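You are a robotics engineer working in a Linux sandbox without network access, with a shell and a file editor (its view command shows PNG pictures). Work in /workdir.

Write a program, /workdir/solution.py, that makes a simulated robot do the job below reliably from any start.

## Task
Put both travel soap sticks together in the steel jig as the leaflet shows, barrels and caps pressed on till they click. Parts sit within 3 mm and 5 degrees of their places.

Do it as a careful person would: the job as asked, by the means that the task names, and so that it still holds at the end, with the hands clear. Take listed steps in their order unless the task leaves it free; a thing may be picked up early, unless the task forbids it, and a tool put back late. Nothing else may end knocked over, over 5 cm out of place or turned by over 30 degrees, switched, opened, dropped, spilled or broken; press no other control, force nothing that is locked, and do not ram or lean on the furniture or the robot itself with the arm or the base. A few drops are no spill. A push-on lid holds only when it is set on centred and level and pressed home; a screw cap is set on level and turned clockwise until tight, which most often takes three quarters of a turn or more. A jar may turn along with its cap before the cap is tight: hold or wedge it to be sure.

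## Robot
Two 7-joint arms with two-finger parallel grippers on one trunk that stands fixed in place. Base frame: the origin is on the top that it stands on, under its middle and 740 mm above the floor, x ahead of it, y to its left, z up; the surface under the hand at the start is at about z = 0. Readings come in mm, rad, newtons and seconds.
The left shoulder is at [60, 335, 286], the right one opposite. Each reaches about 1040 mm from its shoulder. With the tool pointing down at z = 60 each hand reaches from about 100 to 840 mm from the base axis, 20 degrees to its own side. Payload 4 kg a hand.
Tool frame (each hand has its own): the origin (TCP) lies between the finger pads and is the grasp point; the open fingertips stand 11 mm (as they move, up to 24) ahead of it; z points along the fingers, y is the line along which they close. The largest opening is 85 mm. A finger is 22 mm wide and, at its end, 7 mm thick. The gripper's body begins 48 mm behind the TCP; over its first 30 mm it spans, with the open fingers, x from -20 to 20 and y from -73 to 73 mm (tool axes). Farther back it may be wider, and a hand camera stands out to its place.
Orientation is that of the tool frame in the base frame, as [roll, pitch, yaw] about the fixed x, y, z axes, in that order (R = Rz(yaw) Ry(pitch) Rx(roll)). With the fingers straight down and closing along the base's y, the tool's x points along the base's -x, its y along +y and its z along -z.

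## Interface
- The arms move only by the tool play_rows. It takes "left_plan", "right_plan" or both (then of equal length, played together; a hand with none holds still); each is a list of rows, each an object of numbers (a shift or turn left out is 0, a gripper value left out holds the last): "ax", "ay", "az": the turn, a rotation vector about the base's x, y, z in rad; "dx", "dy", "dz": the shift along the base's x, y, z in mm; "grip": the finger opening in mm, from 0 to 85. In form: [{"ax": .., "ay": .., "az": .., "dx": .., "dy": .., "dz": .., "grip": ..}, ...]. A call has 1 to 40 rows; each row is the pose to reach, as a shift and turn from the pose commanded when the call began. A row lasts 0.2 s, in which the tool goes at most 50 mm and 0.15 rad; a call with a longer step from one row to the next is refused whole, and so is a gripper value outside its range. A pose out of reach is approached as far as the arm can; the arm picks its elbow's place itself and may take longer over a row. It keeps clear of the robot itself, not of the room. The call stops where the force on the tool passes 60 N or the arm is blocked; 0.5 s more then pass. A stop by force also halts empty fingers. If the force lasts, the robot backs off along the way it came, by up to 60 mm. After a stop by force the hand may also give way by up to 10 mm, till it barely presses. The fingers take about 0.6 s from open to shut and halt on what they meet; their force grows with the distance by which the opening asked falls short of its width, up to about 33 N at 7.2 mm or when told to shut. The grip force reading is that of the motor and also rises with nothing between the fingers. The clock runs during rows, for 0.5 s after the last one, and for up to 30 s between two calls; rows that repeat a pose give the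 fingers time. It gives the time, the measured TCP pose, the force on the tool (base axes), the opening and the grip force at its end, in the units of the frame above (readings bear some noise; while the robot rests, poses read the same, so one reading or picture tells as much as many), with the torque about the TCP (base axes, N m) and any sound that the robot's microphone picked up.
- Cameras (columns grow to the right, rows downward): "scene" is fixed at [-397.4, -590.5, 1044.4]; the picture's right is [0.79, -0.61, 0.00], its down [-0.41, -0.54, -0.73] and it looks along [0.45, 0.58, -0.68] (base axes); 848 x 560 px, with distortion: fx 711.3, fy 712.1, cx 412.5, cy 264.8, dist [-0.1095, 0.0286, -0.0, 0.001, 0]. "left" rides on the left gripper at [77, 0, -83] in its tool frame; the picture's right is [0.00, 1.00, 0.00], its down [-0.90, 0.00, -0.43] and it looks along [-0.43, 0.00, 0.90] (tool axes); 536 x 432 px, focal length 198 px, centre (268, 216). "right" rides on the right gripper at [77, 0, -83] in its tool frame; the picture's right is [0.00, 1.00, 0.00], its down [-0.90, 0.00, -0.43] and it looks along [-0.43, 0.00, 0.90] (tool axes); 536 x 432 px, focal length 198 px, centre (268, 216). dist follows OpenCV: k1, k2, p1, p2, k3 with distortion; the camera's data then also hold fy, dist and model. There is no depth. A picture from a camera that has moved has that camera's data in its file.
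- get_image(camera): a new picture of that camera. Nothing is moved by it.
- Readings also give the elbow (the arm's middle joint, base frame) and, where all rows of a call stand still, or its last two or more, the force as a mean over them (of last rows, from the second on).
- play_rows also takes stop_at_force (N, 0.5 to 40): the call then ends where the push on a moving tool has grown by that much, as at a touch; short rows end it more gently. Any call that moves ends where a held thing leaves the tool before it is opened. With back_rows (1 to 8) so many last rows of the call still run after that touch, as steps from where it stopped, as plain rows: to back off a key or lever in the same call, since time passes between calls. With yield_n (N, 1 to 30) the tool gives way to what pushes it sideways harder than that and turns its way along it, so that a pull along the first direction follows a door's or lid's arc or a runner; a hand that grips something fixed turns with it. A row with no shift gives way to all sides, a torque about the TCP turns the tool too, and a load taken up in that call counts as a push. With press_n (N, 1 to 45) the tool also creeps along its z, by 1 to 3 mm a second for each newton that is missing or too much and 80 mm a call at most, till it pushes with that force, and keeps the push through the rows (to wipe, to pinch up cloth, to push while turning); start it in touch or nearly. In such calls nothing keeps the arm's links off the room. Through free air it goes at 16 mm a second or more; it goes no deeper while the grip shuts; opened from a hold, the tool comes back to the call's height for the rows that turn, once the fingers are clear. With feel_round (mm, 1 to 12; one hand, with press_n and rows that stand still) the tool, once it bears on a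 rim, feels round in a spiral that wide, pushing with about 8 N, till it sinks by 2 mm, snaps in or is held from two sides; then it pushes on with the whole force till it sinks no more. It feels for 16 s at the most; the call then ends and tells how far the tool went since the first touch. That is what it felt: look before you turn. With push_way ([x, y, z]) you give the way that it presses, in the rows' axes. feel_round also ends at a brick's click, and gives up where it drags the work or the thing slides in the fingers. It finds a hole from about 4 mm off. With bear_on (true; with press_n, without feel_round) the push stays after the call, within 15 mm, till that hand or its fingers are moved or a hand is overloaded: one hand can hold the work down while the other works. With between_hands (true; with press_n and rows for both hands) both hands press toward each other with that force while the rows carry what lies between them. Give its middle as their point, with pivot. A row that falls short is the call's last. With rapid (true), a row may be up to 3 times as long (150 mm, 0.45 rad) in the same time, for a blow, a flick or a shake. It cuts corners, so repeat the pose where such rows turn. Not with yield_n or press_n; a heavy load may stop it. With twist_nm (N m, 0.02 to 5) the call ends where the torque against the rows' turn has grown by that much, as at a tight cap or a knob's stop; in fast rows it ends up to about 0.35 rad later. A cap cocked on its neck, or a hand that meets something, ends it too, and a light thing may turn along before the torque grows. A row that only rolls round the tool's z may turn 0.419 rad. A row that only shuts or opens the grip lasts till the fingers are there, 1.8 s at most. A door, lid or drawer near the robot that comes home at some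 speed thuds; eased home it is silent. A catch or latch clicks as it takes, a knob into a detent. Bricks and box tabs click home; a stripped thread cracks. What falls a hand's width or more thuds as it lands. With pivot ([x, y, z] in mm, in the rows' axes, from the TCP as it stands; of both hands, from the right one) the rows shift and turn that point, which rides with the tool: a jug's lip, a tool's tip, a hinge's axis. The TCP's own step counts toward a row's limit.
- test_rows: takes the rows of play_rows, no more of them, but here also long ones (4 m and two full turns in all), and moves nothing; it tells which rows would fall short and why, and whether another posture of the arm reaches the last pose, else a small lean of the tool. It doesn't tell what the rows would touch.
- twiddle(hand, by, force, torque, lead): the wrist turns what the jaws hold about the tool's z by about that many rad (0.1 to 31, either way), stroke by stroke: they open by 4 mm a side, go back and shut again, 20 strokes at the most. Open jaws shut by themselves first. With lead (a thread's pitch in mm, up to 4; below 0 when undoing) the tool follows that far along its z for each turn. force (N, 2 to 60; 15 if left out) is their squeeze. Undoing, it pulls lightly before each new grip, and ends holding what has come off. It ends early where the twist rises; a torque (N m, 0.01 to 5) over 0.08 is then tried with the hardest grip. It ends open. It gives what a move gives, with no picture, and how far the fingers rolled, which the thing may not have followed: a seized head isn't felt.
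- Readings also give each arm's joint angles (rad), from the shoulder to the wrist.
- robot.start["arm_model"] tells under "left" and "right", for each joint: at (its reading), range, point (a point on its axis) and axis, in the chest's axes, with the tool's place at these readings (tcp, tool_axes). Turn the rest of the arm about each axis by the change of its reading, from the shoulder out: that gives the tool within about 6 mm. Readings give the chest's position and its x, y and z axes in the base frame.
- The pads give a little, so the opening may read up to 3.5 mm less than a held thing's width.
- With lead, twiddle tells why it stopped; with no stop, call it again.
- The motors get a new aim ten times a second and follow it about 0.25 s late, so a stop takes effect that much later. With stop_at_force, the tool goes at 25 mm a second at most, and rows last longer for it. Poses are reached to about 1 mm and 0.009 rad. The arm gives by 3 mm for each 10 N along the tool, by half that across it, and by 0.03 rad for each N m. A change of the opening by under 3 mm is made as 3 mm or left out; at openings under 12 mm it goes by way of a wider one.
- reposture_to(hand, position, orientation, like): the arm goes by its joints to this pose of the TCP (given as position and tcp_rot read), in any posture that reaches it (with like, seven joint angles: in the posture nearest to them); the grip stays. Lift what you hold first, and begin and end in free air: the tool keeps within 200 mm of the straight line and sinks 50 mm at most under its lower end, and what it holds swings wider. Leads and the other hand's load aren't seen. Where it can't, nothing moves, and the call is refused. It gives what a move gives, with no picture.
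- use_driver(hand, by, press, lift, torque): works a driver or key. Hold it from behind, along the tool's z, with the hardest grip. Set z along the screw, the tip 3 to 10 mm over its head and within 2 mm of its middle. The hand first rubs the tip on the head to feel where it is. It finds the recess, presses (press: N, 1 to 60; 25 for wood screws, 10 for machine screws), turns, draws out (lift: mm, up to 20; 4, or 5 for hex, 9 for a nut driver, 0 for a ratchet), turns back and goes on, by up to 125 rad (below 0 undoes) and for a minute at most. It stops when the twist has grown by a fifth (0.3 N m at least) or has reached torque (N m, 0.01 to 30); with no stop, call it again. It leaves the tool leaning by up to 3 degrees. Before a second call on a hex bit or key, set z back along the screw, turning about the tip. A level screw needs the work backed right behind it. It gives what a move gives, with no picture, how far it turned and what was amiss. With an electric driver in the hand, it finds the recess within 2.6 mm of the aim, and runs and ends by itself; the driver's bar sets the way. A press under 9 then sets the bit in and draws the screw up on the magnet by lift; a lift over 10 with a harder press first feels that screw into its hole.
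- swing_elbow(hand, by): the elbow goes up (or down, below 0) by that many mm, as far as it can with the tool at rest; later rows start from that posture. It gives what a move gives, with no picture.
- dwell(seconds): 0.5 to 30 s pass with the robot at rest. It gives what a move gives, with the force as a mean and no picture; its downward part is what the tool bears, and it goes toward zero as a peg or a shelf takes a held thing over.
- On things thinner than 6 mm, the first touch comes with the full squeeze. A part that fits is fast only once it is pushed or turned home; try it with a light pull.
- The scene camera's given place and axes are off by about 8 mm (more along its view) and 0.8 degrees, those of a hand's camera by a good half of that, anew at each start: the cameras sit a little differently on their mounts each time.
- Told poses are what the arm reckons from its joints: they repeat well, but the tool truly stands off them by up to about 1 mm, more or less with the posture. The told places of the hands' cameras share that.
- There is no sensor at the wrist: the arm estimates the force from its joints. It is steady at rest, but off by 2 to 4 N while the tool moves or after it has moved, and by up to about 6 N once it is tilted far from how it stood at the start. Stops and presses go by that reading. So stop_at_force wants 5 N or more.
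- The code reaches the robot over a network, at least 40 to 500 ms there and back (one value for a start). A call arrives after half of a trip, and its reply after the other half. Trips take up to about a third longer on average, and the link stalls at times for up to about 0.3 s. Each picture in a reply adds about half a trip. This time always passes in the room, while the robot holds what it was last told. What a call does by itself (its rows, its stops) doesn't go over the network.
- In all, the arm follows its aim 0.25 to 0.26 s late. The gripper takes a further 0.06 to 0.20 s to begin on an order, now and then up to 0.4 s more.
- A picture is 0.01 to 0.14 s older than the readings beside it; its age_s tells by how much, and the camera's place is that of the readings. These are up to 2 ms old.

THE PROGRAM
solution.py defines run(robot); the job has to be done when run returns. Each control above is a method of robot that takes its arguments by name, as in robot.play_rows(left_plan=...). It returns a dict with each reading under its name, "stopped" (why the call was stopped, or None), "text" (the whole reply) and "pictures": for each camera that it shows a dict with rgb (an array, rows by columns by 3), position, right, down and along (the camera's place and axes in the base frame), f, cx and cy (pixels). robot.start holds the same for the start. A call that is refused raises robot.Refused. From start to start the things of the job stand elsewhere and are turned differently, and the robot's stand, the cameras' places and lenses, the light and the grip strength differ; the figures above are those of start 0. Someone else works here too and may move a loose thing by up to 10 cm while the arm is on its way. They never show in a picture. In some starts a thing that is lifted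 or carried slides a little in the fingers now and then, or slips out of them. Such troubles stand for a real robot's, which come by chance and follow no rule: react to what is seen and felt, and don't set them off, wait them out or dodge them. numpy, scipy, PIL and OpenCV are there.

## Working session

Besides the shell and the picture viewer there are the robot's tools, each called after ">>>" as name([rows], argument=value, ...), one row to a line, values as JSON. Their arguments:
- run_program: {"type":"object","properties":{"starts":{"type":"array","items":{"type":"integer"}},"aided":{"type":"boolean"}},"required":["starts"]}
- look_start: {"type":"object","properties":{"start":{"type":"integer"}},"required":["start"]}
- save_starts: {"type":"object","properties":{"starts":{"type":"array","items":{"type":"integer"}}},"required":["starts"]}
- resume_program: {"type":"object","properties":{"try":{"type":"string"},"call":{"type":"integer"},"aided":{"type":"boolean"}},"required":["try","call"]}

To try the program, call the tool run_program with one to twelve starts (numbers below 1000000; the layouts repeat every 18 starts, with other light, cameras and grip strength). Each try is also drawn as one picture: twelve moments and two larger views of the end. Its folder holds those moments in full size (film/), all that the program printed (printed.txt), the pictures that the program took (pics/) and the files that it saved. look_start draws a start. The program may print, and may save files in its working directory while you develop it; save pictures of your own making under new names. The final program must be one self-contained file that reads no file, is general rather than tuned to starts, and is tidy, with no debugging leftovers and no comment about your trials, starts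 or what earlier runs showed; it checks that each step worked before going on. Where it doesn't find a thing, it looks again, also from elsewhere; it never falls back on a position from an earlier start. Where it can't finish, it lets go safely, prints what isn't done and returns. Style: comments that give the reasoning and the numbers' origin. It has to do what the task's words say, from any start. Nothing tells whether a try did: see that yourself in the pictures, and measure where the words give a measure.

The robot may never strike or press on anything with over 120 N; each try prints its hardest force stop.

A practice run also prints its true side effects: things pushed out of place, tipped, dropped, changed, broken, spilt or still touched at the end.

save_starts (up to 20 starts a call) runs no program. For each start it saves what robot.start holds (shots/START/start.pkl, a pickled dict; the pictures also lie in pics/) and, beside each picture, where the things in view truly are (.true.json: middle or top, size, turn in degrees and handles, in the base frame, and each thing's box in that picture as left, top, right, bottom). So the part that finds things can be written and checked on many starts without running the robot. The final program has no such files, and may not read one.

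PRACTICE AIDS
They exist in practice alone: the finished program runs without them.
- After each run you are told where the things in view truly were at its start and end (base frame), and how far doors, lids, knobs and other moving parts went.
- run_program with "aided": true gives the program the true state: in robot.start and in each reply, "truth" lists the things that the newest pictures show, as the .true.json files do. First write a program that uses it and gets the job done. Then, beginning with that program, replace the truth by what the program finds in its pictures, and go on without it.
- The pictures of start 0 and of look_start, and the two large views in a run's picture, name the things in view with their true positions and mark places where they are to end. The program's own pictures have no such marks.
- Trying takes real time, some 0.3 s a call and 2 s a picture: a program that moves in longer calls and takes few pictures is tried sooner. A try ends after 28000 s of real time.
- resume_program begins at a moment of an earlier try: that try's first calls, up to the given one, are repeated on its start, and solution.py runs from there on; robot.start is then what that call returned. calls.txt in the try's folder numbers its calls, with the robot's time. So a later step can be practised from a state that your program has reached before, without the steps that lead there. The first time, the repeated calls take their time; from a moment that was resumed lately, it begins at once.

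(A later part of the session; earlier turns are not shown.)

```bash
cd /workdir; cat src/60_scene.py
```

```text
PARTS = [Part(colour, kind) for kind in KINDS for colour in COLOURS]  # in the leaflet's order
Move = namedtuple("Move", "arm held pick goal place")  # pick and place are poses of the tool


class Scene:
    """What is known of the things, and what can be done with them."""

    def __init__(self, arms):
        self.arms = arms
        self.table = self.jig = None
        self.parts = {}  # by name, those whose resting place is known
        self.home = set()  # names of the parts that were felt and seen to go home
        self.chance = np.random.default_rng(0)
        self.setbacks = 0  # with the present part; each makes the next choice of grip more varied

    def things(self, without=None):
        return [thing for thing in (self.jig, *self.parts.values()) if not without or thing.name != without.name]

    def beneath(self, part):
        """The jig and the parts on which this one rests."""
        stack = [other for other in self.things(part)[1:] if apart(other.middle, part.middle) < 12]
        return stack + [self.jig] * bool(self.jig.covers(part.middle))

    def seat(self, part):
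        """Where the part belongs: on its foot's axis, which has 0.75 mm of play in the ring."""
        seat = self.jig.seat(part)
        base = self.parts.get(f"{part.colour} {'foot' if part.kind == 'barrel' else 'barrel'}")
        if part.kind != "foot" and base and apart(base.origin, seat.origin) < 3:
            seat = seat.at([*base.origin[:2], seat.origin[2]])
        return seat

    def shift_jig(self, jig):
        """Take over a new place of the jig, along with what is on it."""
        for name, part in self.parts.items():
            if self.jig.covers(part.middle):
                self.parts[name] = part.within(self.jig.origin, self.jig.axes).placed(jig.origin, jig.axes)
        self.jig = jig

    def is_gone(self, part, views):
        """Whether the views show the part's place well enough, and no such part about there."""
        if any(f"{part.colour} {kind}" in self.home for kind in KINDS[KINDS.index(part.kind) + 1:]):
            return False  # what was fitted over it hides it and keeps it there
        others = self.things(part)
        (fitted,), (seen,) = adjust([part], [SLIDING / 4], views, others)
        areas = [sum(overlap(view, guess, others)[0] for view in views) for guess in (part, fitted)]
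        return seen < 0.4 and all(wrong > 0.3 + 2 * right for right, wrong in areas)

    def take_stock(self, views):
        """Find the jig and the parts in the views of a tour, and calibrate the cameras on them."""
        first = self.table is None
        by_camera = {arm.camera: [view for view in views if view.camera is arm.camera] for arm in self.arms}
        jig = guess_jig(views)
        for camera, own in by_camera.items():
            (jig,), (seen,) = adjust([jig], [SLIDING], own, (), (12, 8, 4, 2), camera if first else None)
        if seen < 0.5:
            raise Trouble("the jig was not found")
        if (ring_evidence(jig, views) if first else jig.axes[:, 0] @ self.jig.axes[:, 0]) < 0:
            jig = jig.nudged(0, np.pi * UP)
        self.shift_jig(jig)
        self.table = self.table or Table(views)

        for part in PARTS[::-1]:
            if part.name in self.home and self.is_gone(self.parts[part.name], views):
                self.home.remove(part.name)
        found = [part for part in self.parts.values() if part.name in self.home]
        loose = [part for part in self.parts.values() if part.name not in self.home]
        matches = [match(part, SLIDING, views, self.things(part)) for part in loose]
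        found += [part for part in best_matches(matches, found)
                  if apart(part.middle, self.parts[part.name].middle) < 4]
        for tumbled in (False, True) if first else (True,):
            missing = [part for part in PARTS if all(part.name != other.name for other in found)]
            found += search(missing, tumbled, views, self.table, jig, found)
            for camera, own in by_camera.items():
                (jig, *found), _ = adjust([jig, *found], [SLIDING] * (1 + len(found)), own, (), (3, 2), camera)
        self.jig, self.parts = jig, {part.name: part for part in found}
        self.parts = {part.name: jig.seat(part) if part.name in self.home
                      else right_way_round(part, views, self.things(part)) for part in found}
        self.table.chart(found)

    def space(self, arm, opening, held, close=()):
        names = [thing.name for thing in (*close, held) if thing]
        solids = TRUNK + solids_of(thing for thing in self.things() if thing.name not in names)
        solids += solids_of(other for other in self.arms if other is not arm)
        return Space(arm.hand, opening, held, self.table, solids, solids_of(close))

    def way(self, arm, pose, part, opening, held, margin=MARGIN):
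        """The way out from where the part rests: with it in the fingers, or leaving it there."""
        close = self.beneath(part)
        top = max([solid.corners()[:, 2].max() for solid in solids_of(close)], default=0)
        lift = max(top - part.origin[2], 0) + 6
        return self.space(arm, opening, held, close if held else close + [part]).way_out(pose, lift, margin)

    def route(self, arm, lead, way, opening, held, margin=MARGIN):
        """A path that the arm can follow from the end of `lead` to the top of a way, and on down it."""
        crossings = self.space(arm, opening, held).crossings((lead or [arm.pose])[-1], way[-1], margin)
        return next((path for path in islice(crossings, 3) if arm.can_follow(lead + path + way[-2::-1])), None)

    def stances(self, arm, held, part):
        """The poses in which the arm has room to hold the part where it rests, each with a cost."""
        space, options = self.space(arm, open_for(held), None, self.beneath(part) + [part]), []
        for approach in approaches(held, part):
            pose = holding_pose(arm.hand, held, part, approach)
            if space.in_reach(pose) and (gaps := space.gaps(pose)).min() >= MARGIN:
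                cramped = 1 - gaps[space.credit == 0].min() / ROOMY
                wound = (pose.heading - arm_bearing(arm.hand, pose)) / 2.8
                stretched = (np.linalg.norm(pose.wrist - SHOULDER[arm.hand]) - 460) / 230
                whim = 0.5 * self.setbacks * self.chance.random()
                options.append((3 * cramped + wound ** 4 + stretched ** 4 + whim, pose))
        return options

    def passable(self, arm, held, part, options):
        """The best few of the stances that can be entered and left, as (empty, loaded) ways."""
        for _, pose in sorted(options, key=lambda option: option[0])[:8]:
            loaded = self.way(arm, pose, part, girth(held), held)
            empty = loaded and self.way(arm, pose, part, open_for(held), None)
            if empty:
                yield empty, loaded

    def delivery(self, arm, lead, held, goal, options=None):
        """The pose in which the arm can set what it holds down at the goal, or None."""
        heading = (lead or [arm.pose])[-1].heading
        options = [(cost + 0.2 * abs(pose.heading - heading), pose)
                   for cost, pose in options or self.stances(arm, held, goal)]
        for _, way in self.passable(arm, held, goal, options):
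            if self.route(arm, lead, way, girth(held), held):
                return way[0]
        return None

    def move(self, part, goal):
        """A way for one hand to take the part and set it down at the goal, or None."""
        candidates = []
        for held, arm in product(grips(part, self.jig.covers(goal.origin)), self.arms):
            picks = self.stances(arm, held, part)
            places = picks and self.stances(arm, held, goal)
            if places:
                cost = sum(min(cost + 2 * abs(pose.tilt) + 2 * pose.tilt ** 2 for cost, pose in options)
                           for options in (picks, places))
                candidates.append((cost, arm, held, picks, places))
        for _, arm, held, picks, places in sorted(candidates, key=lambda candidate: candidate[0]):
            for empty, loaded in self.passable(arm, held, part, picks):
                path = self.route(arm, [], empty, open_for(held), None)
                if path:
                    place = self.delivery(arm, path + empty[-2::-1] + loaded[1:], held, goal, places)
                    if place:
                        return Move(arm, held, empty[0], goal, place)
                    break
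        return None

    def stopovers(self, part, axes):
        """The part at rest, with each of these axes, on the emptiest spots that both arms reach."""
        spots = np.array(list(product(range(130, 331, 10), range(-250, 251, 10), [0.0])))
        room = np.min([solid.distance(spots + 10 * UP) for solid in TRUNK + solids_of(self.things(part))]
                      + [self.table.read(self.table.inland, spots) - 40], axis=0)
        for _ in range(4):
            spot = spots[room.argmax()]
            if room.max() < part.radius + MARGIN:
                return
            room[apart(spots, spot) < 80] = 0
            yield from (resting(part, spot, axis) for axis in axes)

    def moves(self, part, goals):
        return filter(None, (self.move(part, goal) for goal in goals))

    def onward(self, part):
        """Upside down, a part is laid on its side; from its side it is stood up; standing, it is fitted."""
        stage = part.stage
        goals = [self.seat(part)] if stage == 2 else self.stopovers(part, ATTITUDES[stage + 1])
        return next(self.moves(part, goals), None)

    def plan(self, part):
        """The next move for the part. If it is too awkwardly placed to go onward, it is first
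        carried to a spot where it is not; failing that, its loose neighbours make room."""
        def shifts(thing):
            return self.moves(thing, self.stopovers(thing, ATTITUDES[thing.stage]))

        loose = [other for other in self.things(part)[1:] if other.name not in self.home]
        loose.sort(key=lambda other: apart(other.middle, part.middle))
        return (self.onward(part)
                or next((move for move in shifts(part) if self.onward(move.goal)), None)
                or next((move for other in loose if apart(other.middle, part.middle) < 100
                         for move in shifts(other) if apart(move.goal.middle, part.middle) > 100), None))
```

```bash
cd /workdir; cat src/70_job.py; cat build.sh final.sh
```

```text
# ---------------------------------------------------------------------------
# The job
# ---------------------------------------------------------------------------

# Poses of the left hand (x, y, z, heading, tilt) from which its camera sees the table ahead,
# round the pole and on both sides of the arm's column.
STATIONS = [(270, 430, 280, 0.3, 0.35), (200, 140, 270, 0.0, 0.3), (220, 0, 200, -1.57, 0.3),
            (230, 110, 260, -3.1, 0.45), (290, 330, 280, -2.2, 0.45)]
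FURTHER_STATIONS = [(400, 120, 380, -0.8, 0.2), (400, 420, 380, 0.6, 0.2), (120, 600, 380, 2.6, 0.3)]
# Doubts for a held part, along the heading, along the closing line and upward.
SINKING = np.array([0, 0.5, 5, 0, 0, 0])
SWIVELLING = np.array([3, 0.5, 5, 0, 0.1, 0])
MOST_SETBACKS = 7  # with any one part
MOST_SURVEYS = 30
CLICKING = ("barrel", "cap")
PECKS = [np.zeros(3)] + [radius * level(angle) for radius, first in ((1.3, 0), (2.5, 45), (3, 0))
                         for angle in np.radians(first + np.array([0, 180, 90, 270]))]


class Job:
    def __init__(self, robot):
        self.robot = robot
        readings = dict(robot.start)
        self.arms = [Arm(robot, hand, readings) for hand in SIDE]
        self.scene = Scene(self.arms)

    def note(self, *args):
        pass

    # -- getting about

    def travel(self, arm, way):
        """Go from the open to the top of this way."""
        path = self.scene.route(arm, [], way, arm.opening, arm.held, MARGIN - LEEWAY)
        if not path:
            raise Trouble(f"the {arm.hand} hand finds no clear path")
        arm.follow(path)

    def way(self, arm, held, part, approach):
        """The way to the pose in which the hand holds the part at rest, from there outward."""
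        pose = holding_pose(arm.hand, held, part, approach)
        way = self.scene.way(arm, pose, part, arm.opening, arm.held, MARGIN - LEEWAY)
        if not way:
            raise Trouble(f"there is no room for the hand at the {part.name}")
        return way

    def withdraw(self, arm, part):
        """Rise into the open from where the part is: with it if it is held."""
        way = self.scene.way(arm, arm.pose, part, arm.opening, arm.held, 0)
        arm.follow(way[1:] if way else [arm.pose.raised(HIGH)])

    def retire(self, arm):
        try:
            self.travel(arm, [arm.rest])
        except Trouble:
            arm.go(subdivided([arm.pose, arm.pose.raised(300)], 20, 0.1))
        arm.reset_posture()

    def get_ready(self):
        """Take both hands up, back from the leaflet, and out to their sides."""
        for arm in self.arms:
            high = arm.pose.raised(arm.rest.position[2])
            arm.go(subdivided([arm.pose, high, high.shifted((330 - high.position[0], 0, 0))], 25, 0.1))
        for arm in sorted(self.arms, key=lambda arm: -abs(arm.position[1])):
            arm.reset_posture()

    # -- looking

    def look(self, arm):
        picture = self.robot.get_image(camera=arm.hand)["pictures"][arm.hand]
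        return View(picture, arm.camera, TRUNK + solids_of(self.arms))

    def survey(self, stations):
        views = []
        for arm in self.arms:
            arm.grip(85)
            for station in stations:
                pose = mirrored(arm.hand, *station)
                if arm.can_follow([pose]):
                    with suppress(Trouble):
                        arm.follow([pose])
                        views.append(self.look(arm))
            with suppress(Trouble):
                arm.follow([arm.rest])
            arm.reset_posture()
        self.scene.take_stock(views)

    def inspect(self, arm, goal):
        """A close view, in which no loose part near the hand, nor any under the goal, may be missing."""
        scene, view = self.scene, self.look(arm)
        past_load = copy(view)
        past_load.screens = view.screens + (arm.load.solids() if arm.held else [])
        for part in scene.things()[1:]:
            near = 12 if part.name in scene.home else 200
            if apart(part.middle, goal.middle) < near and scene.is_gone(part, [past_load]):
                raise Trouble(f"the {part.name} is no longer where it was")
        return view

    def measure(self, arm, part, either_way=False):
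        """The exact place of a part that should be at rest by the hand."""
        views, others = [self.inspect(arm, part)], self.scene.things(part)
        if overlap(views[0], part, others)[0].sum() < 0.1:  # end on, a barrel shows no colour
            return part
        guesses = [(part, 0.0)] + [(part.flipped(), 0.05)] * either_way
        score, found = ranked(match(guess, SLIDING, views, others, handicap) for guess, handicap in guesses)[0]
        self.note("measure", found, part, score)
        if score < 0.55:
            raise Trouble(f"the {part.name} is not where it should be")
        found = self.scene.parts[part.name] = right_way_round(found, views, others)
        if found.axis @ part.axis < 0:
            raise Trouble(f"the {part.name} is the other way round")
        return found

    def reckon_load(self, arm, view, goal):
        """Allow for how the held part has slid in the fingers.

        One view tells distance badly. So a slide is taken to be straight down or up, as weight
        and pushing make it, unless the part then fits the picture far worse."""
        load, frame = arm.load, turn(arm.pose.heading * UP)
        guesses = [(load.nudged(rise * UP), SINKING, 0.003 * abs(rise)) for rise in (0, 7, -7, -14, -21)
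                   if rise >= 0 or load.middle[2] + rise > goal.middle[2] - 4]
        guesses += [(load.nudged(0, angle * frame[:, 1]), SWIVELLING, 0.12) for angle in (0, -0.3, 0.3)]
        score, found = ranked(match(guess, doubts, [view], self.scene.things(), handicap, frame)
                              for guess, doubts, handicap in guesses)[0]
        self.note("held", found, load, score)
        slide = found.origin - load.origin
        # Under 2 mm may be the picture's own error, except across it, where it is exact.
        arm.hold(found if np.linalg.norm(slide) > 2 else load.nudged(slide @ frame[:, 1] * frame[:, 1]))

    def aim(self, arm, goal):
        """Look at the held part and at where it is to go; returns the corrected goal."""
        scene, view = self.scene, self.inspect(arm, goal)
        self.reckon_load(arm, view, goal)
        load = arm.load
        if not scene.jig.covers(goal.origin):
            pixels = view.project(goal.middle * (1, 1, 0) + np.vstack([r * SPOKES for r in (10, 25, 40)]))
            unexplained = view.cast(pixels, solids_of(scene.things() + [load]) + view.screens)[0] < 0
            if np.mean(unexplained & (sample(view.maps["grey"], pixels) > 0)) > 0.1:
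                raise Trouble(f"something stands where the {goal.name} was to be set down")
            return goal
        (jig,), (seen,) = adjust([scene.jig], [SLIDING], [view], scene.things()[1:] + [load])
        self.note("jig", jig, scene.jig, seen)
        if seen < 0.65:
            raise Trouble("the jig is no longer where it was")
        scene.shift_jig(jig)
        for part in scene.beneath(goal)[:-1]:
            (found,), (seen,) = adjust([part], [SLIDING / 5], [view], scene.things(part) + [load], (3, 2))
            self.note("base", found, part, seen)
            scene.parts[part.name] = found
        return scene.seat(goal)

    # -- handling

    def pick(self, arm, part, held, approach):
        arm.grip(open_for(held))
        self.travel(arm, self.way(arm, held, part, approach))
        part = self.measure(arm, part)
        arm.creep(self.way(arm, held, part, approach)[::-1])
        close = self.measure(arm, part, either_way=part.kind == "foot")  # from afar its ends look alike
        # The first look is from as far as the goal will be seen, so the camera's errors cancel.
        arm.take(close if apart(close.middle, part.middle) > 3 else part)
        self.note("width", arm.opening)
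        del self.scene.parts[part.name]

    def bring(self, arm, goal, approach):
        """Carry the held part to just above the goal; returns the goal as seen from close by."""
        self.travel(arm, self.way(arm, arm.held, goal, approach))
        goal = self.aim(arm, goal)
        try:
            arm.creep(self.way(arm, arm.held, goal, approach)[:0:-1])
        except Trouble:
            # A part that has sunk in the fingers since the look merely arrives early.
            if not arm.held or apart(arm.load.middle, goal.middle) > 3:
                raise
        return goal

    def push_home(self, arm, seat, approach):
        """Lower the held part onto its seat; tells if it went home."""
        home, clicks = holding_pose(arm.hand, arm.held, seat, approach), seat.kind in CLICKING
        if not arm.clicked:
            arm.go([home.raised(arm.position[2])] * 3, stop_at_force=10)
            self.note("aligned", arm.position - home.position)
            arm.feel(home.shifted((-8 if clicks else -3) * UP), 12)  # enough to slide it down a chamfer
        if not arm.clicked:
            self.reckon_load(arm, self.look(arm), seat)
        self.note("felt", arm.clicked, arm.load.origin[2] - seat.origin[2], arm.position - home.position)
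        # Beads are met about 3 mm above the seat and want up to 24 N; the rings are 6 mm deep.
        for force in (28, 38) if clicks else (18,):
            proud = arm.load.origin[2] - seat.origin[2]
            if proud < 9 and not arm.clicked if clicks else 2 < proud < 6:
                arm.feel(arm.pose.shifted(arm.give(force) - max(proud, 3) * UP), force + 2)
                self.note("pressed", arm.clicked, arm.read("contact_force"), arm.position - home.position)
        return arm.clicked if clicks else arm.load.origin[2] - seat.origin[2] < 2.8

    def release(self, arm, part):
        self.scene.parts[part.name] = part
        arm.let_go()
        self.withdraw(arm, part)
        self.measure(arm, part)

    def fit(self, arm, seat, approach):
        """Put the held part in its place; where it catches on a rim, try again a little aside."""
        for peck in PECKS:
            if self.push_home(arm, seat.nudged(peck), approach):
                self.scene.home.add(seat.name)
                return self.release(arm, seat)
            arm.arrive([arm.pose.shifted(4 * UP)])  # too little to draw a foot that clings out of its ring
        if arm.load.origin[2] < seat.origin[2] + 10:
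            self.release(arm, seat)
        raise Trouble(f"the {seat.name} does not go home")

    def set_down(self, arm, stop, approach):
        arm.feel(holding_pose(arm.hand, arm.held, stop, approach).shifted(-5 * UP), 6)
        self.release(arm, stop)

    def make(self, move):
        self.note("move", move)
        arm, goal = move.arm, move.goal
        deliver = self.fit if self.scene.jig.covers(goal.origin) else self.set_down
        self.pick(arm, self.scene.parts[goal.name], move.held, move.pick)
        if np.linalg.norm(arm.load.origin - goal.origin) < 6 and arm.load.axis @ goal.axis > np.cos(0.1):
            deliver(arm, goal, move.pick)  # it has dropped into its place, and may cling to what is below
        else:
            self.withdraw(arm, arm.load)
            deliver(arm, self.bring(arm, goal, move.place), move.place)
        self.retire(arm)

    def advance(self, part):
        """Take the part one move nearer to its place."""
        if part.name not in self.scene.parts:
            raise Trouble(f"the {part.name} was not found")
        for arm in self.arms:
            arm.grip(2 * part.radius + CLEARANCE)  # reach is tested with the present opening
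        move = self.scene.plan(self.scene.parts[part.name])
        if not move:
            raise Trouble(f"no hand can get at the {part.name}")
        move.arm.clicked = False
        try:
            self.make(move)
        except Trouble:
            self.free_hand(move)
            if move.arm.clicked and self.scene.jig.covers(move.goal.origin):  # it went home all the same
                self.scene.parts[part.name] = move.goal
                self.scene.home.add(part.name)
            raise

    # -- setbacks

    def unload(self, arm):
        """Set what is held down on a free spot; failing that, let go of it where it touches."""
        scene = self.scene
        stops = scene.stopovers(arm.held, [axis for axes in ATTITUDES[::-1] for axis in axes])
        while arm.held and (stop := next(stops, None)):
            with suppress(Trouble):
                if arm.load.middle[2] < OVERHEAD or scene.jig.covers(arm.load.middle):
                    arm.follow([arm.pose.raised(180)])
                approach = scene.delivery(arm, [], arm.held, stop)
                if approach:
                    self.set_down(arm, self.bring(arm, stop, approach), approach)
        if arm.held:
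            arm.held = None
            arm.feel(arm.pose.shifted(-arm.position[2] * UP), 6)

    def free_hand(self, move):
        arm, part = move.arm, move.goal
        if arm.held and not arm.clicked:
            self.unload(arm)
        arm.held = None
        arm.grip(open_for(move.held))
        with suppress(Trouble):
            self.withdraw(arm, self.scene.parts.get(part.name, part))
        self.retire(arm)

    def to_do(self):
        return [part for part in PARTS if part.name not in self.scene.home]

    def work(self):
        self.get_ready()
        for _ in range(MOST_SURVEYS):
            try:
                self.survey(STATIONS + FURTHER_STATIONS * (self.scene.setbacks > 1))
                for part in self.to_do():
                    while part.name not in self.scene.home:
                        self.advance(part)
                    self.scene.setbacks = 0
            except Trouble as trouble:
                print(f"Setback: {trouble}.")
                self.scene.setbacks += 1
            if not self.to_do() or self.scene.setbacks > MOST_SETBACKS:
                break


def run(robot):
    job = Job(robot)
    job.work()
    left_over = ", ".join(part.name for part in job.to_do())
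    print(f"Not done: these parts are not fitted: {left_over}." if left_over
          else "Both soap sticks are put together; barrels and caps clicked home.")
#!/bin/bash
cd /workdir; cat src/*.py > dev/sol.py; cat dev/sol.py "$@" > solution.py
#!/bin/bash
# builds the final solution.py: the sources without the logging hooks
cd /workdir; ./build.sh; python3 - <<'PY'
import re
s=open('dev/sol.py').read()
s=s.replace('''    def note(self, *args):
        pass

''','')
s=re.sub(r'(?m)^ *self\.note\(.*\n','',s)
open('solution.py','w').write(s)
PY
python3 -m pyflakes solution.py 2>/dev/null; grep -n "note" solution.py; python3 -c "import solution"; rm -rf __pycache__
```

```bash
cd /workdir; tail -80 /tmp/bash_jobs.1000/516f4af9af50/stdout | cut -c1-200; tail -5 /tmp/bash_jobs.1000/516f4af9af50/stderr; ./final.sh; wc solution.py
```

```text
[559/132]  measure purple barrel d[-0.9  0.2  0. ] lean 0.0 seen 0.87 err[-1.4 -0.5  0. ] tilt 0
[560/132]  width 44.1
  #563 play_rows None ['heard: snap']
  #564 play_rows stopped in row 3 (right hand): the held thing left the tool; the commanded pose is now the measured one []
!! Setback: drop pb.
027:1000 #2 pb e1 90/90 s0.83
027:1001 #3 pb e1 90/90 s0.76
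027:1003 #5 pb e2 90/90 s0.81 | #6 pb e2 90/90 s0.81
027:1002 #1 pb e2 9/9 s0.82 | #4 ps e1 90/90 s0.72 | #5 ps e1 90/90 s0.81
027:1004 #1 gf MISSING ([-246.0, -219.0, -728.0], 0)
027:1005 #2 gf WRONG e7 180/0 s0.85 | #3 gf e1 89/90 s0.82
027:1006 #3 pb e1 90/90 s0.88
027:1008 #1 gf e1 180/180 s0.89 | #3 pf e1 90/90 s0.80
028:1001 #3 gb e2 90/90 s0.84
028:1003 #1 gb e1 90/90 s0.86 | #2 gb e2 90/90 s0.80
028:1009 #2 gb e1 90/90 s0.87 | #3 gb e1 90/90 s0.90
028:1008 #1 gf e1 90/90 s0.83 | #2 pf e1 180/180 s0.87 | #3 gb e1 90/90 s0.85 | #5 gs e1 90/90 s0.87 | #6 gs e0 0/180 s0.84, gc e1 90/90 s0.92 | #7 gs e0 0/180 s0.00, pc e1 180/180 s0.80
028:1010 #1 gf e1 180/180 s0.88 | #3 gb e2 90/90 s0.89 | #4 ps e1 90/90 s0.84 | #5 gc e1 180/180 s0.87
028:1013 #3 gs e1 90/90 s0.84
028:1015 #2 pb e1 90/90 s0.89
028:1014 #1 gf WRONG e7 180/0 s0.91 | #2 gf e1 90/90 s0.82 | #4 gb e2 90/90 s0.86 | #5 gb e1 90/90 s0.84 | #9 pf MISSING ([132.0, 40.0, 12.0], 0), pb MISSING ([132.0, 40.0, 47.0], 0)
 1670 10017 80395 solution.py
```

>>> run_program(starts=[70002,70003,70004,70005,70006,70007])

```text
start 70002: the program ran to its end; ended at 482 s after 239 calls; force stops 0; side effects: none; picture: runs/029_start70002/film.png
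truly, at the start (base frame, mm): steel jig middle [113.0, 115.0, 10.0], turned 0.0 degrees; purple case foot middle [139.0, 427.0, 12.0], turned 64.0 degrees; purple soap stick middle [236.0, 10.0, 35.0], turned -55.0 degrees; green case foot middle [222.0, -121.0, 12.0], turned 158.0 degrees; green soap stick middle [58.0, -131.0, 35.0], turned 19.0 degrees; purple case barrel middle [131.0, 239.0, 30.0], turned -101.0 degrees; purple case cap middle [114.0, 2.0, 20.0], turned -1.0 degrees; green case barrel middle [305.0, 100.0, 30.0], turned 22.0 degrees; green case cap middle [297.0, 373.0, 20.0], turned 24.0 degrees; soap stick leaflet middle [487.0, 82.0, 133.0], turned -93.0 degrees
truly, at the end (base frame, mm): steel jig middle [113.0, 115.0, 10.0], turned 0.0 degrees; purple case foot middle [61.0, 115.0, 26.0], turned 14.0 degrees; purple soap stick middle [61.0, 116.0, 72.0], turned -55.0 degrees; green case foot middle [165.0, 116.0, 26.0], turned 158.0 degrees; purple case barrel middle [61.0, 115.0, 61.0], turned -71.0 degrees; purple case cap middle [61.0, 116.0, 93.0], turned -1.0 degrees; green case barrel middle [165.0, 116.0, 61.0], turned 21.0 degrees; green case cap middle [165.0, 116.0, 93.0], turned -6.0 degrees
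Both soap sticks are put together; barrels and caps clicked home.

start 70003: the program ran to its end; ended at 1080 s after 475 calls; force stops 0; side effects: none; picture: runs/029_start70003/film.png
truly, at the start (base frame, mm): steel jig middle [65.0, 173.0, 10.0], turned -177.0 degrees; purple case foot middle [339.0, 34.0, 12.0], turned -38.0 degrees; purple soap stick middle [225.0, 230.0, 35.0], turned 85.0 degrees; green case foot middle [137.0, -86.0, 12.0], turned -160.0 degrees; green soap stick middle [273.0, -217.0, 35.0], turned -89.0 degrees; purple case barrel middle [212.0, -120.0, 30.0], turned -3.0 degrees; purple case cap middle [286.0, -147.0, 20.0], turned 33.0 degrees; green case barrel middle [10.0, -213.0, 30.0], turned 173.0 degrees; green case cap middle [249.0, -26.0, 20.0], turned 170.0 degrees; soap stick leaflet middle [516.0, -78.0, 133.0], turned -85.0 degrees
truly, at the end (base frame, mm): steel jig middle [65.0, 173.0, 10.0], turned -177.0 degrees; purple case foot middle [117.0, 177.0, 26.0], turned -53.0 degrees; purple soap stick middle [118.0, 177.0, 72.0], turned 57.0 degrees; green case foot middle [13.0, 170.0, 26.0], turned -159.0 degrees; green soap stick middle [13.0, 171.0, 72.0], turned -105.0 degrees; purple case barrel middle [117.0, 177.0, 61.0], turned 0.0 degrees; purple case cap middle [117.0, 177.0, 93.0], turned 32.0 degrees; green case barrel middle [13.0, 171.0, 61.0], turned 81.0 degrees; green case cap middle [13.0, 171.0, 93.0], turned 180.0 degrees
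Setback: the green barrel is no longer where it was.
Setback: the purple barrel slipped out of the fingers.
Setback: the purple stick slipped out of the fingers.
Setback: the green cap slipped out of the fingers.
Both soap sticks are put together; barrels and caps clicked home.

start 70004: the program ran to its end; ended at 678 s after 333 calls; force stops 0; side effects: none; picture: runs/029_start70004/film.png
truly, at the start (base frame, mm): steel jig middle [171.0, -33.0, 10.0], turned -70.0 degrees; purple case foot middle [163.0, 237.0, 12.0], turned 87.0 degrees; purple soap stick middle [292.0, -11.0, 35.0], turned -50.0 degrees; green case foot middle [90.0, 116.0, 12.0], turned 6.0 degrees; green soap stick middle [142.0, -309.0, 35.0], turned -7.0 degrees; purple case barrel middle [40.0, -95.0, 30.0], turned -11.0 degrees; purple case cap middle [170.0, -218.0, 20.0], turned 13.0 degrees; green case barrel middle [257.0, 193.0, 30.0], turned 58.0 degrees; green case cap middle [318.0, 268.0, 20.0], turned -123.0 degrees; soap stick leaflet middle [445.0, -36.0, 133.0], turned -94.0 degrees
truly, at the end (base frame, mm): steel jig middle [171.0, -33.0, 10.0], turned -70.0 degrees; purple case foot middle [153.0, 15.0, 26.0], turned 87.0 degrees; green case foot middle [189.0, -83.0, 26.0], turned 7.0 degrees; purple case barrel middle [153.0, 15.0, 61.0], turned 33.0 degrees; purple case cap middle [153.0, 15.0, 93.0], turned 13.0 degrees; green case barrel middle [189.0, -83.0, 61.0], turned 59.0 degrees; green case cap middle [189.0, -83.0, 93.0], turned -122.0 degrees
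Setback: the purple stick slipped out of the fingers.
Both soap sticks are put together; barrels and caps clicked home.

start 70005: the program ran to its end; ended at 655 s after 288 calls; force stops 0; side effects: none; picture: runs/029_start70005/film.png
truly, at the start (base frame, mm): steel jig middle [244.0, -38.0, 10.0], turned 29.0 degrees; purple case foot middle [40.0, 110.0, 12.0], turned -84.0 degrees; purple soap stick middle [74.0, 224.0, 35.0], turned 109.0 degrees; green case foot middle [255.0, -350.0, 12.0], turned 139.0 degrees; green soap stick middle [103.0, -113.0, 35.0], turned -90.0 degrees; purple case barrel middle [260.0, -178.0, 30.0], turned 79.0 degrees; purple case cap middle [53.0, -177.0, 20.0], turned 27.0 degrees; green case barrel middle [314.0, 263.0, 30.0], turned -6.0 degrees; green case cap middle [83.0, -14.0, 20.0], turned -165.0 degrees; soap stick leaflet middle [479.0, -104.0, 133.0], turned -92.0 degrees
truly, at the end (base frame, mm): steel jig middle [244.0, -38.0, 10.0], turned 29.0 degrees; purple case foot middle [198.0, -63.0, 26.0], turned -83.0 degrees; green case foot middle [290.0, -14.0, 26.0], turned 134.0 degrees; purple case barrel middle [198.0, -63.0, 61.0], turned 80.0 degrees; purple case cap middle [198.0, -63.0, 93.0], turned 27.0 degrees; green case barrel middle [290.0, -14.0, 61.0], turned -7.0 degrees; green case cap middle [290.0, -14.0, 93.0], turned -165.0 degrees
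Setback: the green foot is no longer where it was.
Both soap sticks are put together; barrels and caps clicked home.

start 70006: the program ran to its end; ended at 627 s after 286 calls; force stops 0; side effects: none; picture: runs/029_start70006/film.png
truly, at the start (base frame, mm): steel jig middle [198.0, -50.0, 10.0], turned -90.0 degrees; purple case foot middle [76.0, -117.0, 12.0], turned -100.0 degrees; purple soap stick middle [79.0, 162.0, 35.0], turned 63.0 degrees; green case foot middle [111.0, -19.0, 12.0], turned 123.0 degrees; green soap stick middle [323.0, -238.0, 35.0], turned -72.0 degrees; purple case barrel middle [122.0, -235.0, 30.0], turned 93.0 degrees; purple case cap middle [320.0, -32.0, 20.0], turned -178.0 degrees; green case barrel middle [71.0, 55.0, 30.0], turned -93.0 degrees; green case cap middle [233.0, 143.0, 20.0], turned 165.0 degrees; soap stick leaflet middle [489.0, -123.0, 133.0], turned -82.0 degrees
truly, at the end (base frame, mm): steel jig middle [198.0, -50.0, 10.0], turned -90.0 degrees; purple case foot middle [198.0, 2.0, 26.0], turned -111.0 degrees; green case foot middle [198.0, -102.0, 26.0], turned 123.0 degrees; purple case barrel middle [198.0, 2.0, 61.0], turned 93.0 degrees; purple case cap middle [198.0, 2.0, 93.0], turned -178.0 degrees; green case barrel middle [198.0, -102.0, 61.0], turned -92.0 degrees; green case cap middle [198.0, -102.0, 93.0], turned 164.0 degrees
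Setback: the purple foot is no longer where it was.
Both soap sticks are put together; barrels and caps clicked home.

start 70007: the program ran to its end; ended at 691 s after 289 calls; force stops 0; side effects: none; picture: runs/029_start70007/film.png
truly, at the start (base frame, mm): steel jig middle [102.0, 50.0, 10.0], turned 90.0 degrees; purple case foot middle [145.0, -149.0, 12.0], turned 173.0 degrees; purple soap stick middle [208.0, -315.0, 35.0], turned 125.0 degrees; green case foot middle [71.0, 210.0, 12.0], turned -129.0 degrees; green soap stick middle [19.0, 80.0, 35.0], turned 155.0 degrees; purple case barrel middle [232.0, -34.0, 30.0], turned -158.0 degrees; purple case cap middle [270.0, 171.0, 20.0], turned 16.0 degrees; green case barrel middle [252.0, -110.0, 30.0], turned 74.0 degrees; green case cap middle [219.0, -243.0, 20.0], turned -39.0 degrees
truly, at the end (base frame, mm): steel jig middle [102.0, 50.0, 10.0], turned 90.0 degrees; purple case foot middle [102.0, -2.0, 26.0], turned -67.0 degrees; purple soap stick middle [101.0, -2.0, 72.0], turned -169.0 degrees; green case foot middle [103.0, 102.0, 26.0], turned -84.0 degrees; purple case barrel middle [102.0, -2.0, 61.0], turned -98.0 degrees; purple case cap middle [102.0, -2.0, 93.0], turned -45.0 degrees; green case barrel middle [103.0, 102.0, 61.0], turned 73.0 degrees; green case cap middle [103.0, 102.0, 93.0], turned -39.0 degrees
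Setback: the purple stick slipped out of the fingers.
Both soap sticks are put together; barrels and caps clicked home.
```

View /workdir/runs/029_start70003/film.png

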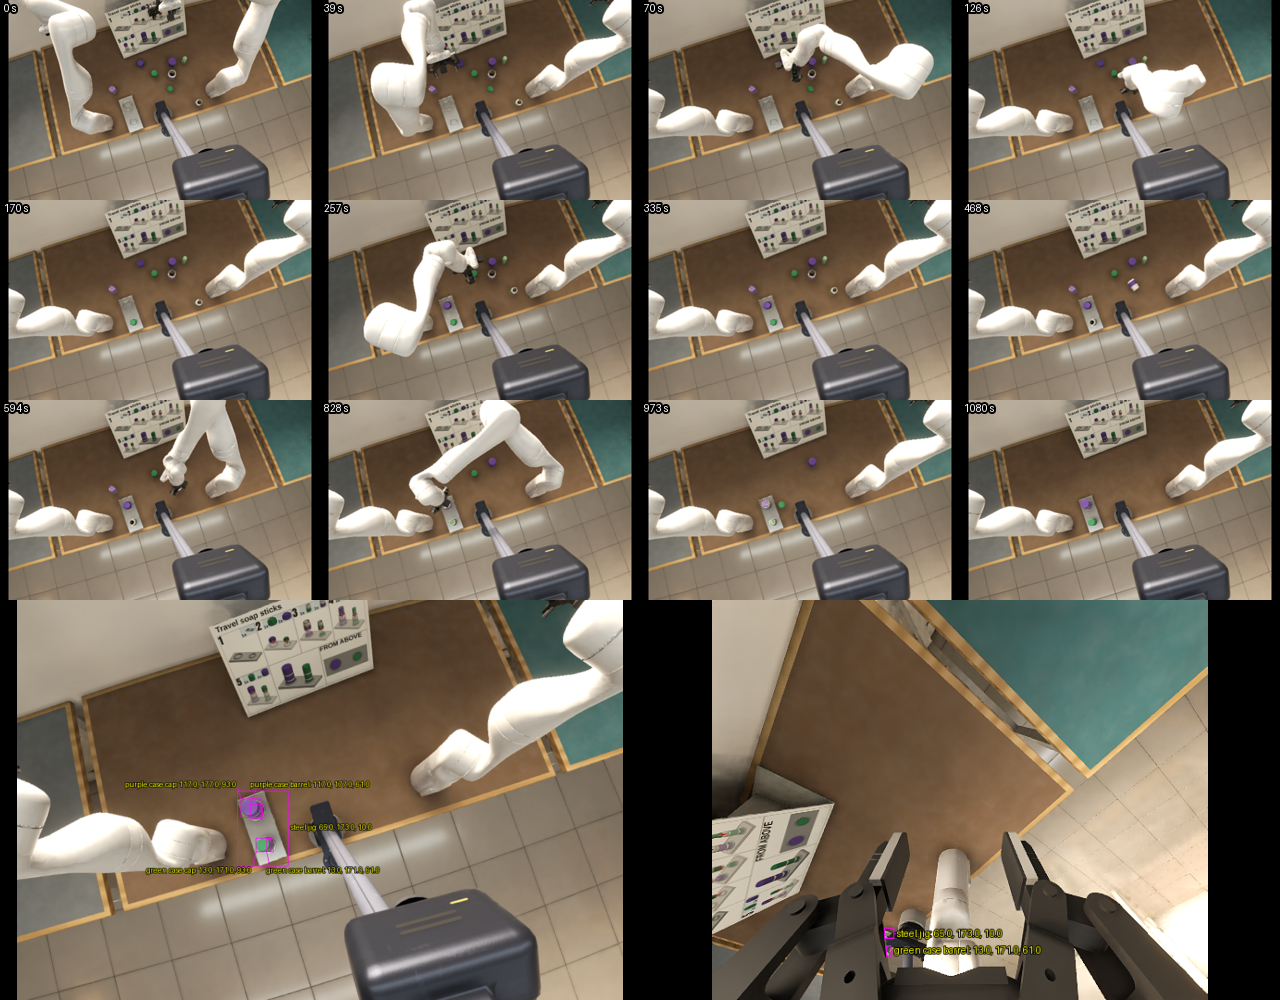

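```bash
cd /workdir; cp solution.py dev/final_v1.py; cat dev/x_log.py; cat dev/x_drop.py
```

```text
import pickle,traceback
np.set_printoptions(suppress=True,precision=1,linewidth=200)
LOG=[];TXT=[];TRUTH={}
def _short(n): return n.replace(' case','').replace(' soap','').replace('steel ','')
class Rec:
    def __init__(s,r): s.r=r;s.start=r.start;s.Refused=r.Refused;s.n=0
    def __getattr__(s,name):
        def f(**k):
            try: r=getattr(s.r,name)(**k);s.n+=1
            except s.Refused as e: TXT.append('  #%d REFUSED %s %s'%(s.n,name,str(e)[:150]));raise
            if name=='get_image':
                s.last=r
                for t in r.get('truth') or []: TRUTH[_short(t['name'])]=t
            else:
                ex=[l for l in r['text'].split('\n') if l.startswith('heard') or 'fall short' in l or 'fell short' in l]
                if ex or (r.get('stopped') and 'as much as' not in r['stopped']): TXT.append('  #%d %s %s %s'%(s.n,name,r.get('stopped'),[e[:170] for e in ex]))
            return r
        return f
class DevJob(Job):
    def look(s,arm):
        v=_Job.look(s,arm);r=s.robot.last
        pk=lambda t:(t.name,t.origin,t.axes)
        LOG.append(dict(cam=arm.hand,n=s.robot.n,pic=r['pictures'][arm.hand],truth=r.get('truth'),mount=arm.camera.mount.copy(),cast=arm.camera.cast,
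            things=[pk(t) for t in s.scene.things() if t],home=list(s.scene.home),load=pk(arm.load) if arm.held else None,
            state={k:v for k,v in arm.readings.items() if k not in('pictures','truth','text','arm_model')}))
        return v
    def note(s,tag,*a):
        if tag=='move':
            m=a[0];t='MOVE %s %s tilt %.0f pick %.0f place %.0f goal %s %s'%(m.held.name,m.arm.hand,999 if by_the_ends(m.held) else np.degrees(np.arctan2(m.held.axis[0],-m.held.axis[2])),np.degrees(m.pick.heading),np.degrees(m.place.heading),m.goal.origin,m.goal.axis)
        elif isinstance(a[0],Thing):
            f,o,seen=a;T=TRUTH.get(f.name);t='  %s %s d%s lean %.1f seen %.2f'%(tag,f.name,f.origin-o.origin,np.degrees(np.arccos(min(1,f.axes[2,2]))),seen)
            if T: t+=' err%s tilt %s'%(f.middle-T['centre'],T.get('tilt'))
        else: t='  %s %s'%(tag,' '.join(str(np.round(x,1)) if not isinstance(x,(bool,str)) else str(x) for x in a))
        TXT.append('[%d/%d]'%(s.robot.n,len(LOG)-1)+t)
_print=print
def print(*a):
    TXT.append('!! '+' '.join(map(str,a)));_print(*a)
_run=run;_Job=Job;Job=DevJob
def run(robot):
    try: _run(Rec(robot))
    except Exception: print(traceback.format_exc()[-400:])
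    pickle.dump(LOG,open('log.pkl','wb'));open('notes.txt','w').write('\n'.join(TXT)+'\n')


# stress test: lets go of carried parts on the way to the jig
_rng=None
class DropJob(DevJob):
    dropped=set()
    def bring(s,arm,goal,heading):
        global _rng
        _rng=_rng or np.random.default_rng(int(s.robot.start['pictures']['left']['rgb'].sum()))
        if s.scene.jig.covers(goal.origin) and goal.name not in s.dropped and _rng.random()<0.5:
            s.dropped.add(goal.name)
            way=s.way(arm,arm.held,goal,heading)
            path=s.scene.route(arm,[],way,arm.opening,arm.held,MARGIN-LEEWAY)
            if path:
                poses=subdivided([arm.pose]+path,18,0.075,lambda s:s*s*(3-2*s))+subdivided(way[:0:-1],15,0.05)
                near=[i for i,p in enumerate(poses) if apart(p.position,goal.origin)<150]
                i=max(_rng.choice(near)-1,0)
                if i>30: arm.go(poses[:i-20]);poses=poses[i-20:];i=20
                rows=arm.rows(poses[:i+4]);rows[i]['grip']=float(arm.opening+8)
                arm.held=None;arm.play(rows)
                raise Trouble('drop '+goal.colour[0]+goal.kind[0])
        return _Job.bring(s,arm,goal,heading)
Job=DropJob
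def print(*a):
    t=' '.join(map(str,a));TXT.append('!! '+t)
    if 'Setback' not in t:_print(t[:400] if 'Both' not in t else 'OK')
```

```bash
cd /workdir; ./build.sh dev/x_log.py
```

```text
(no output)
```

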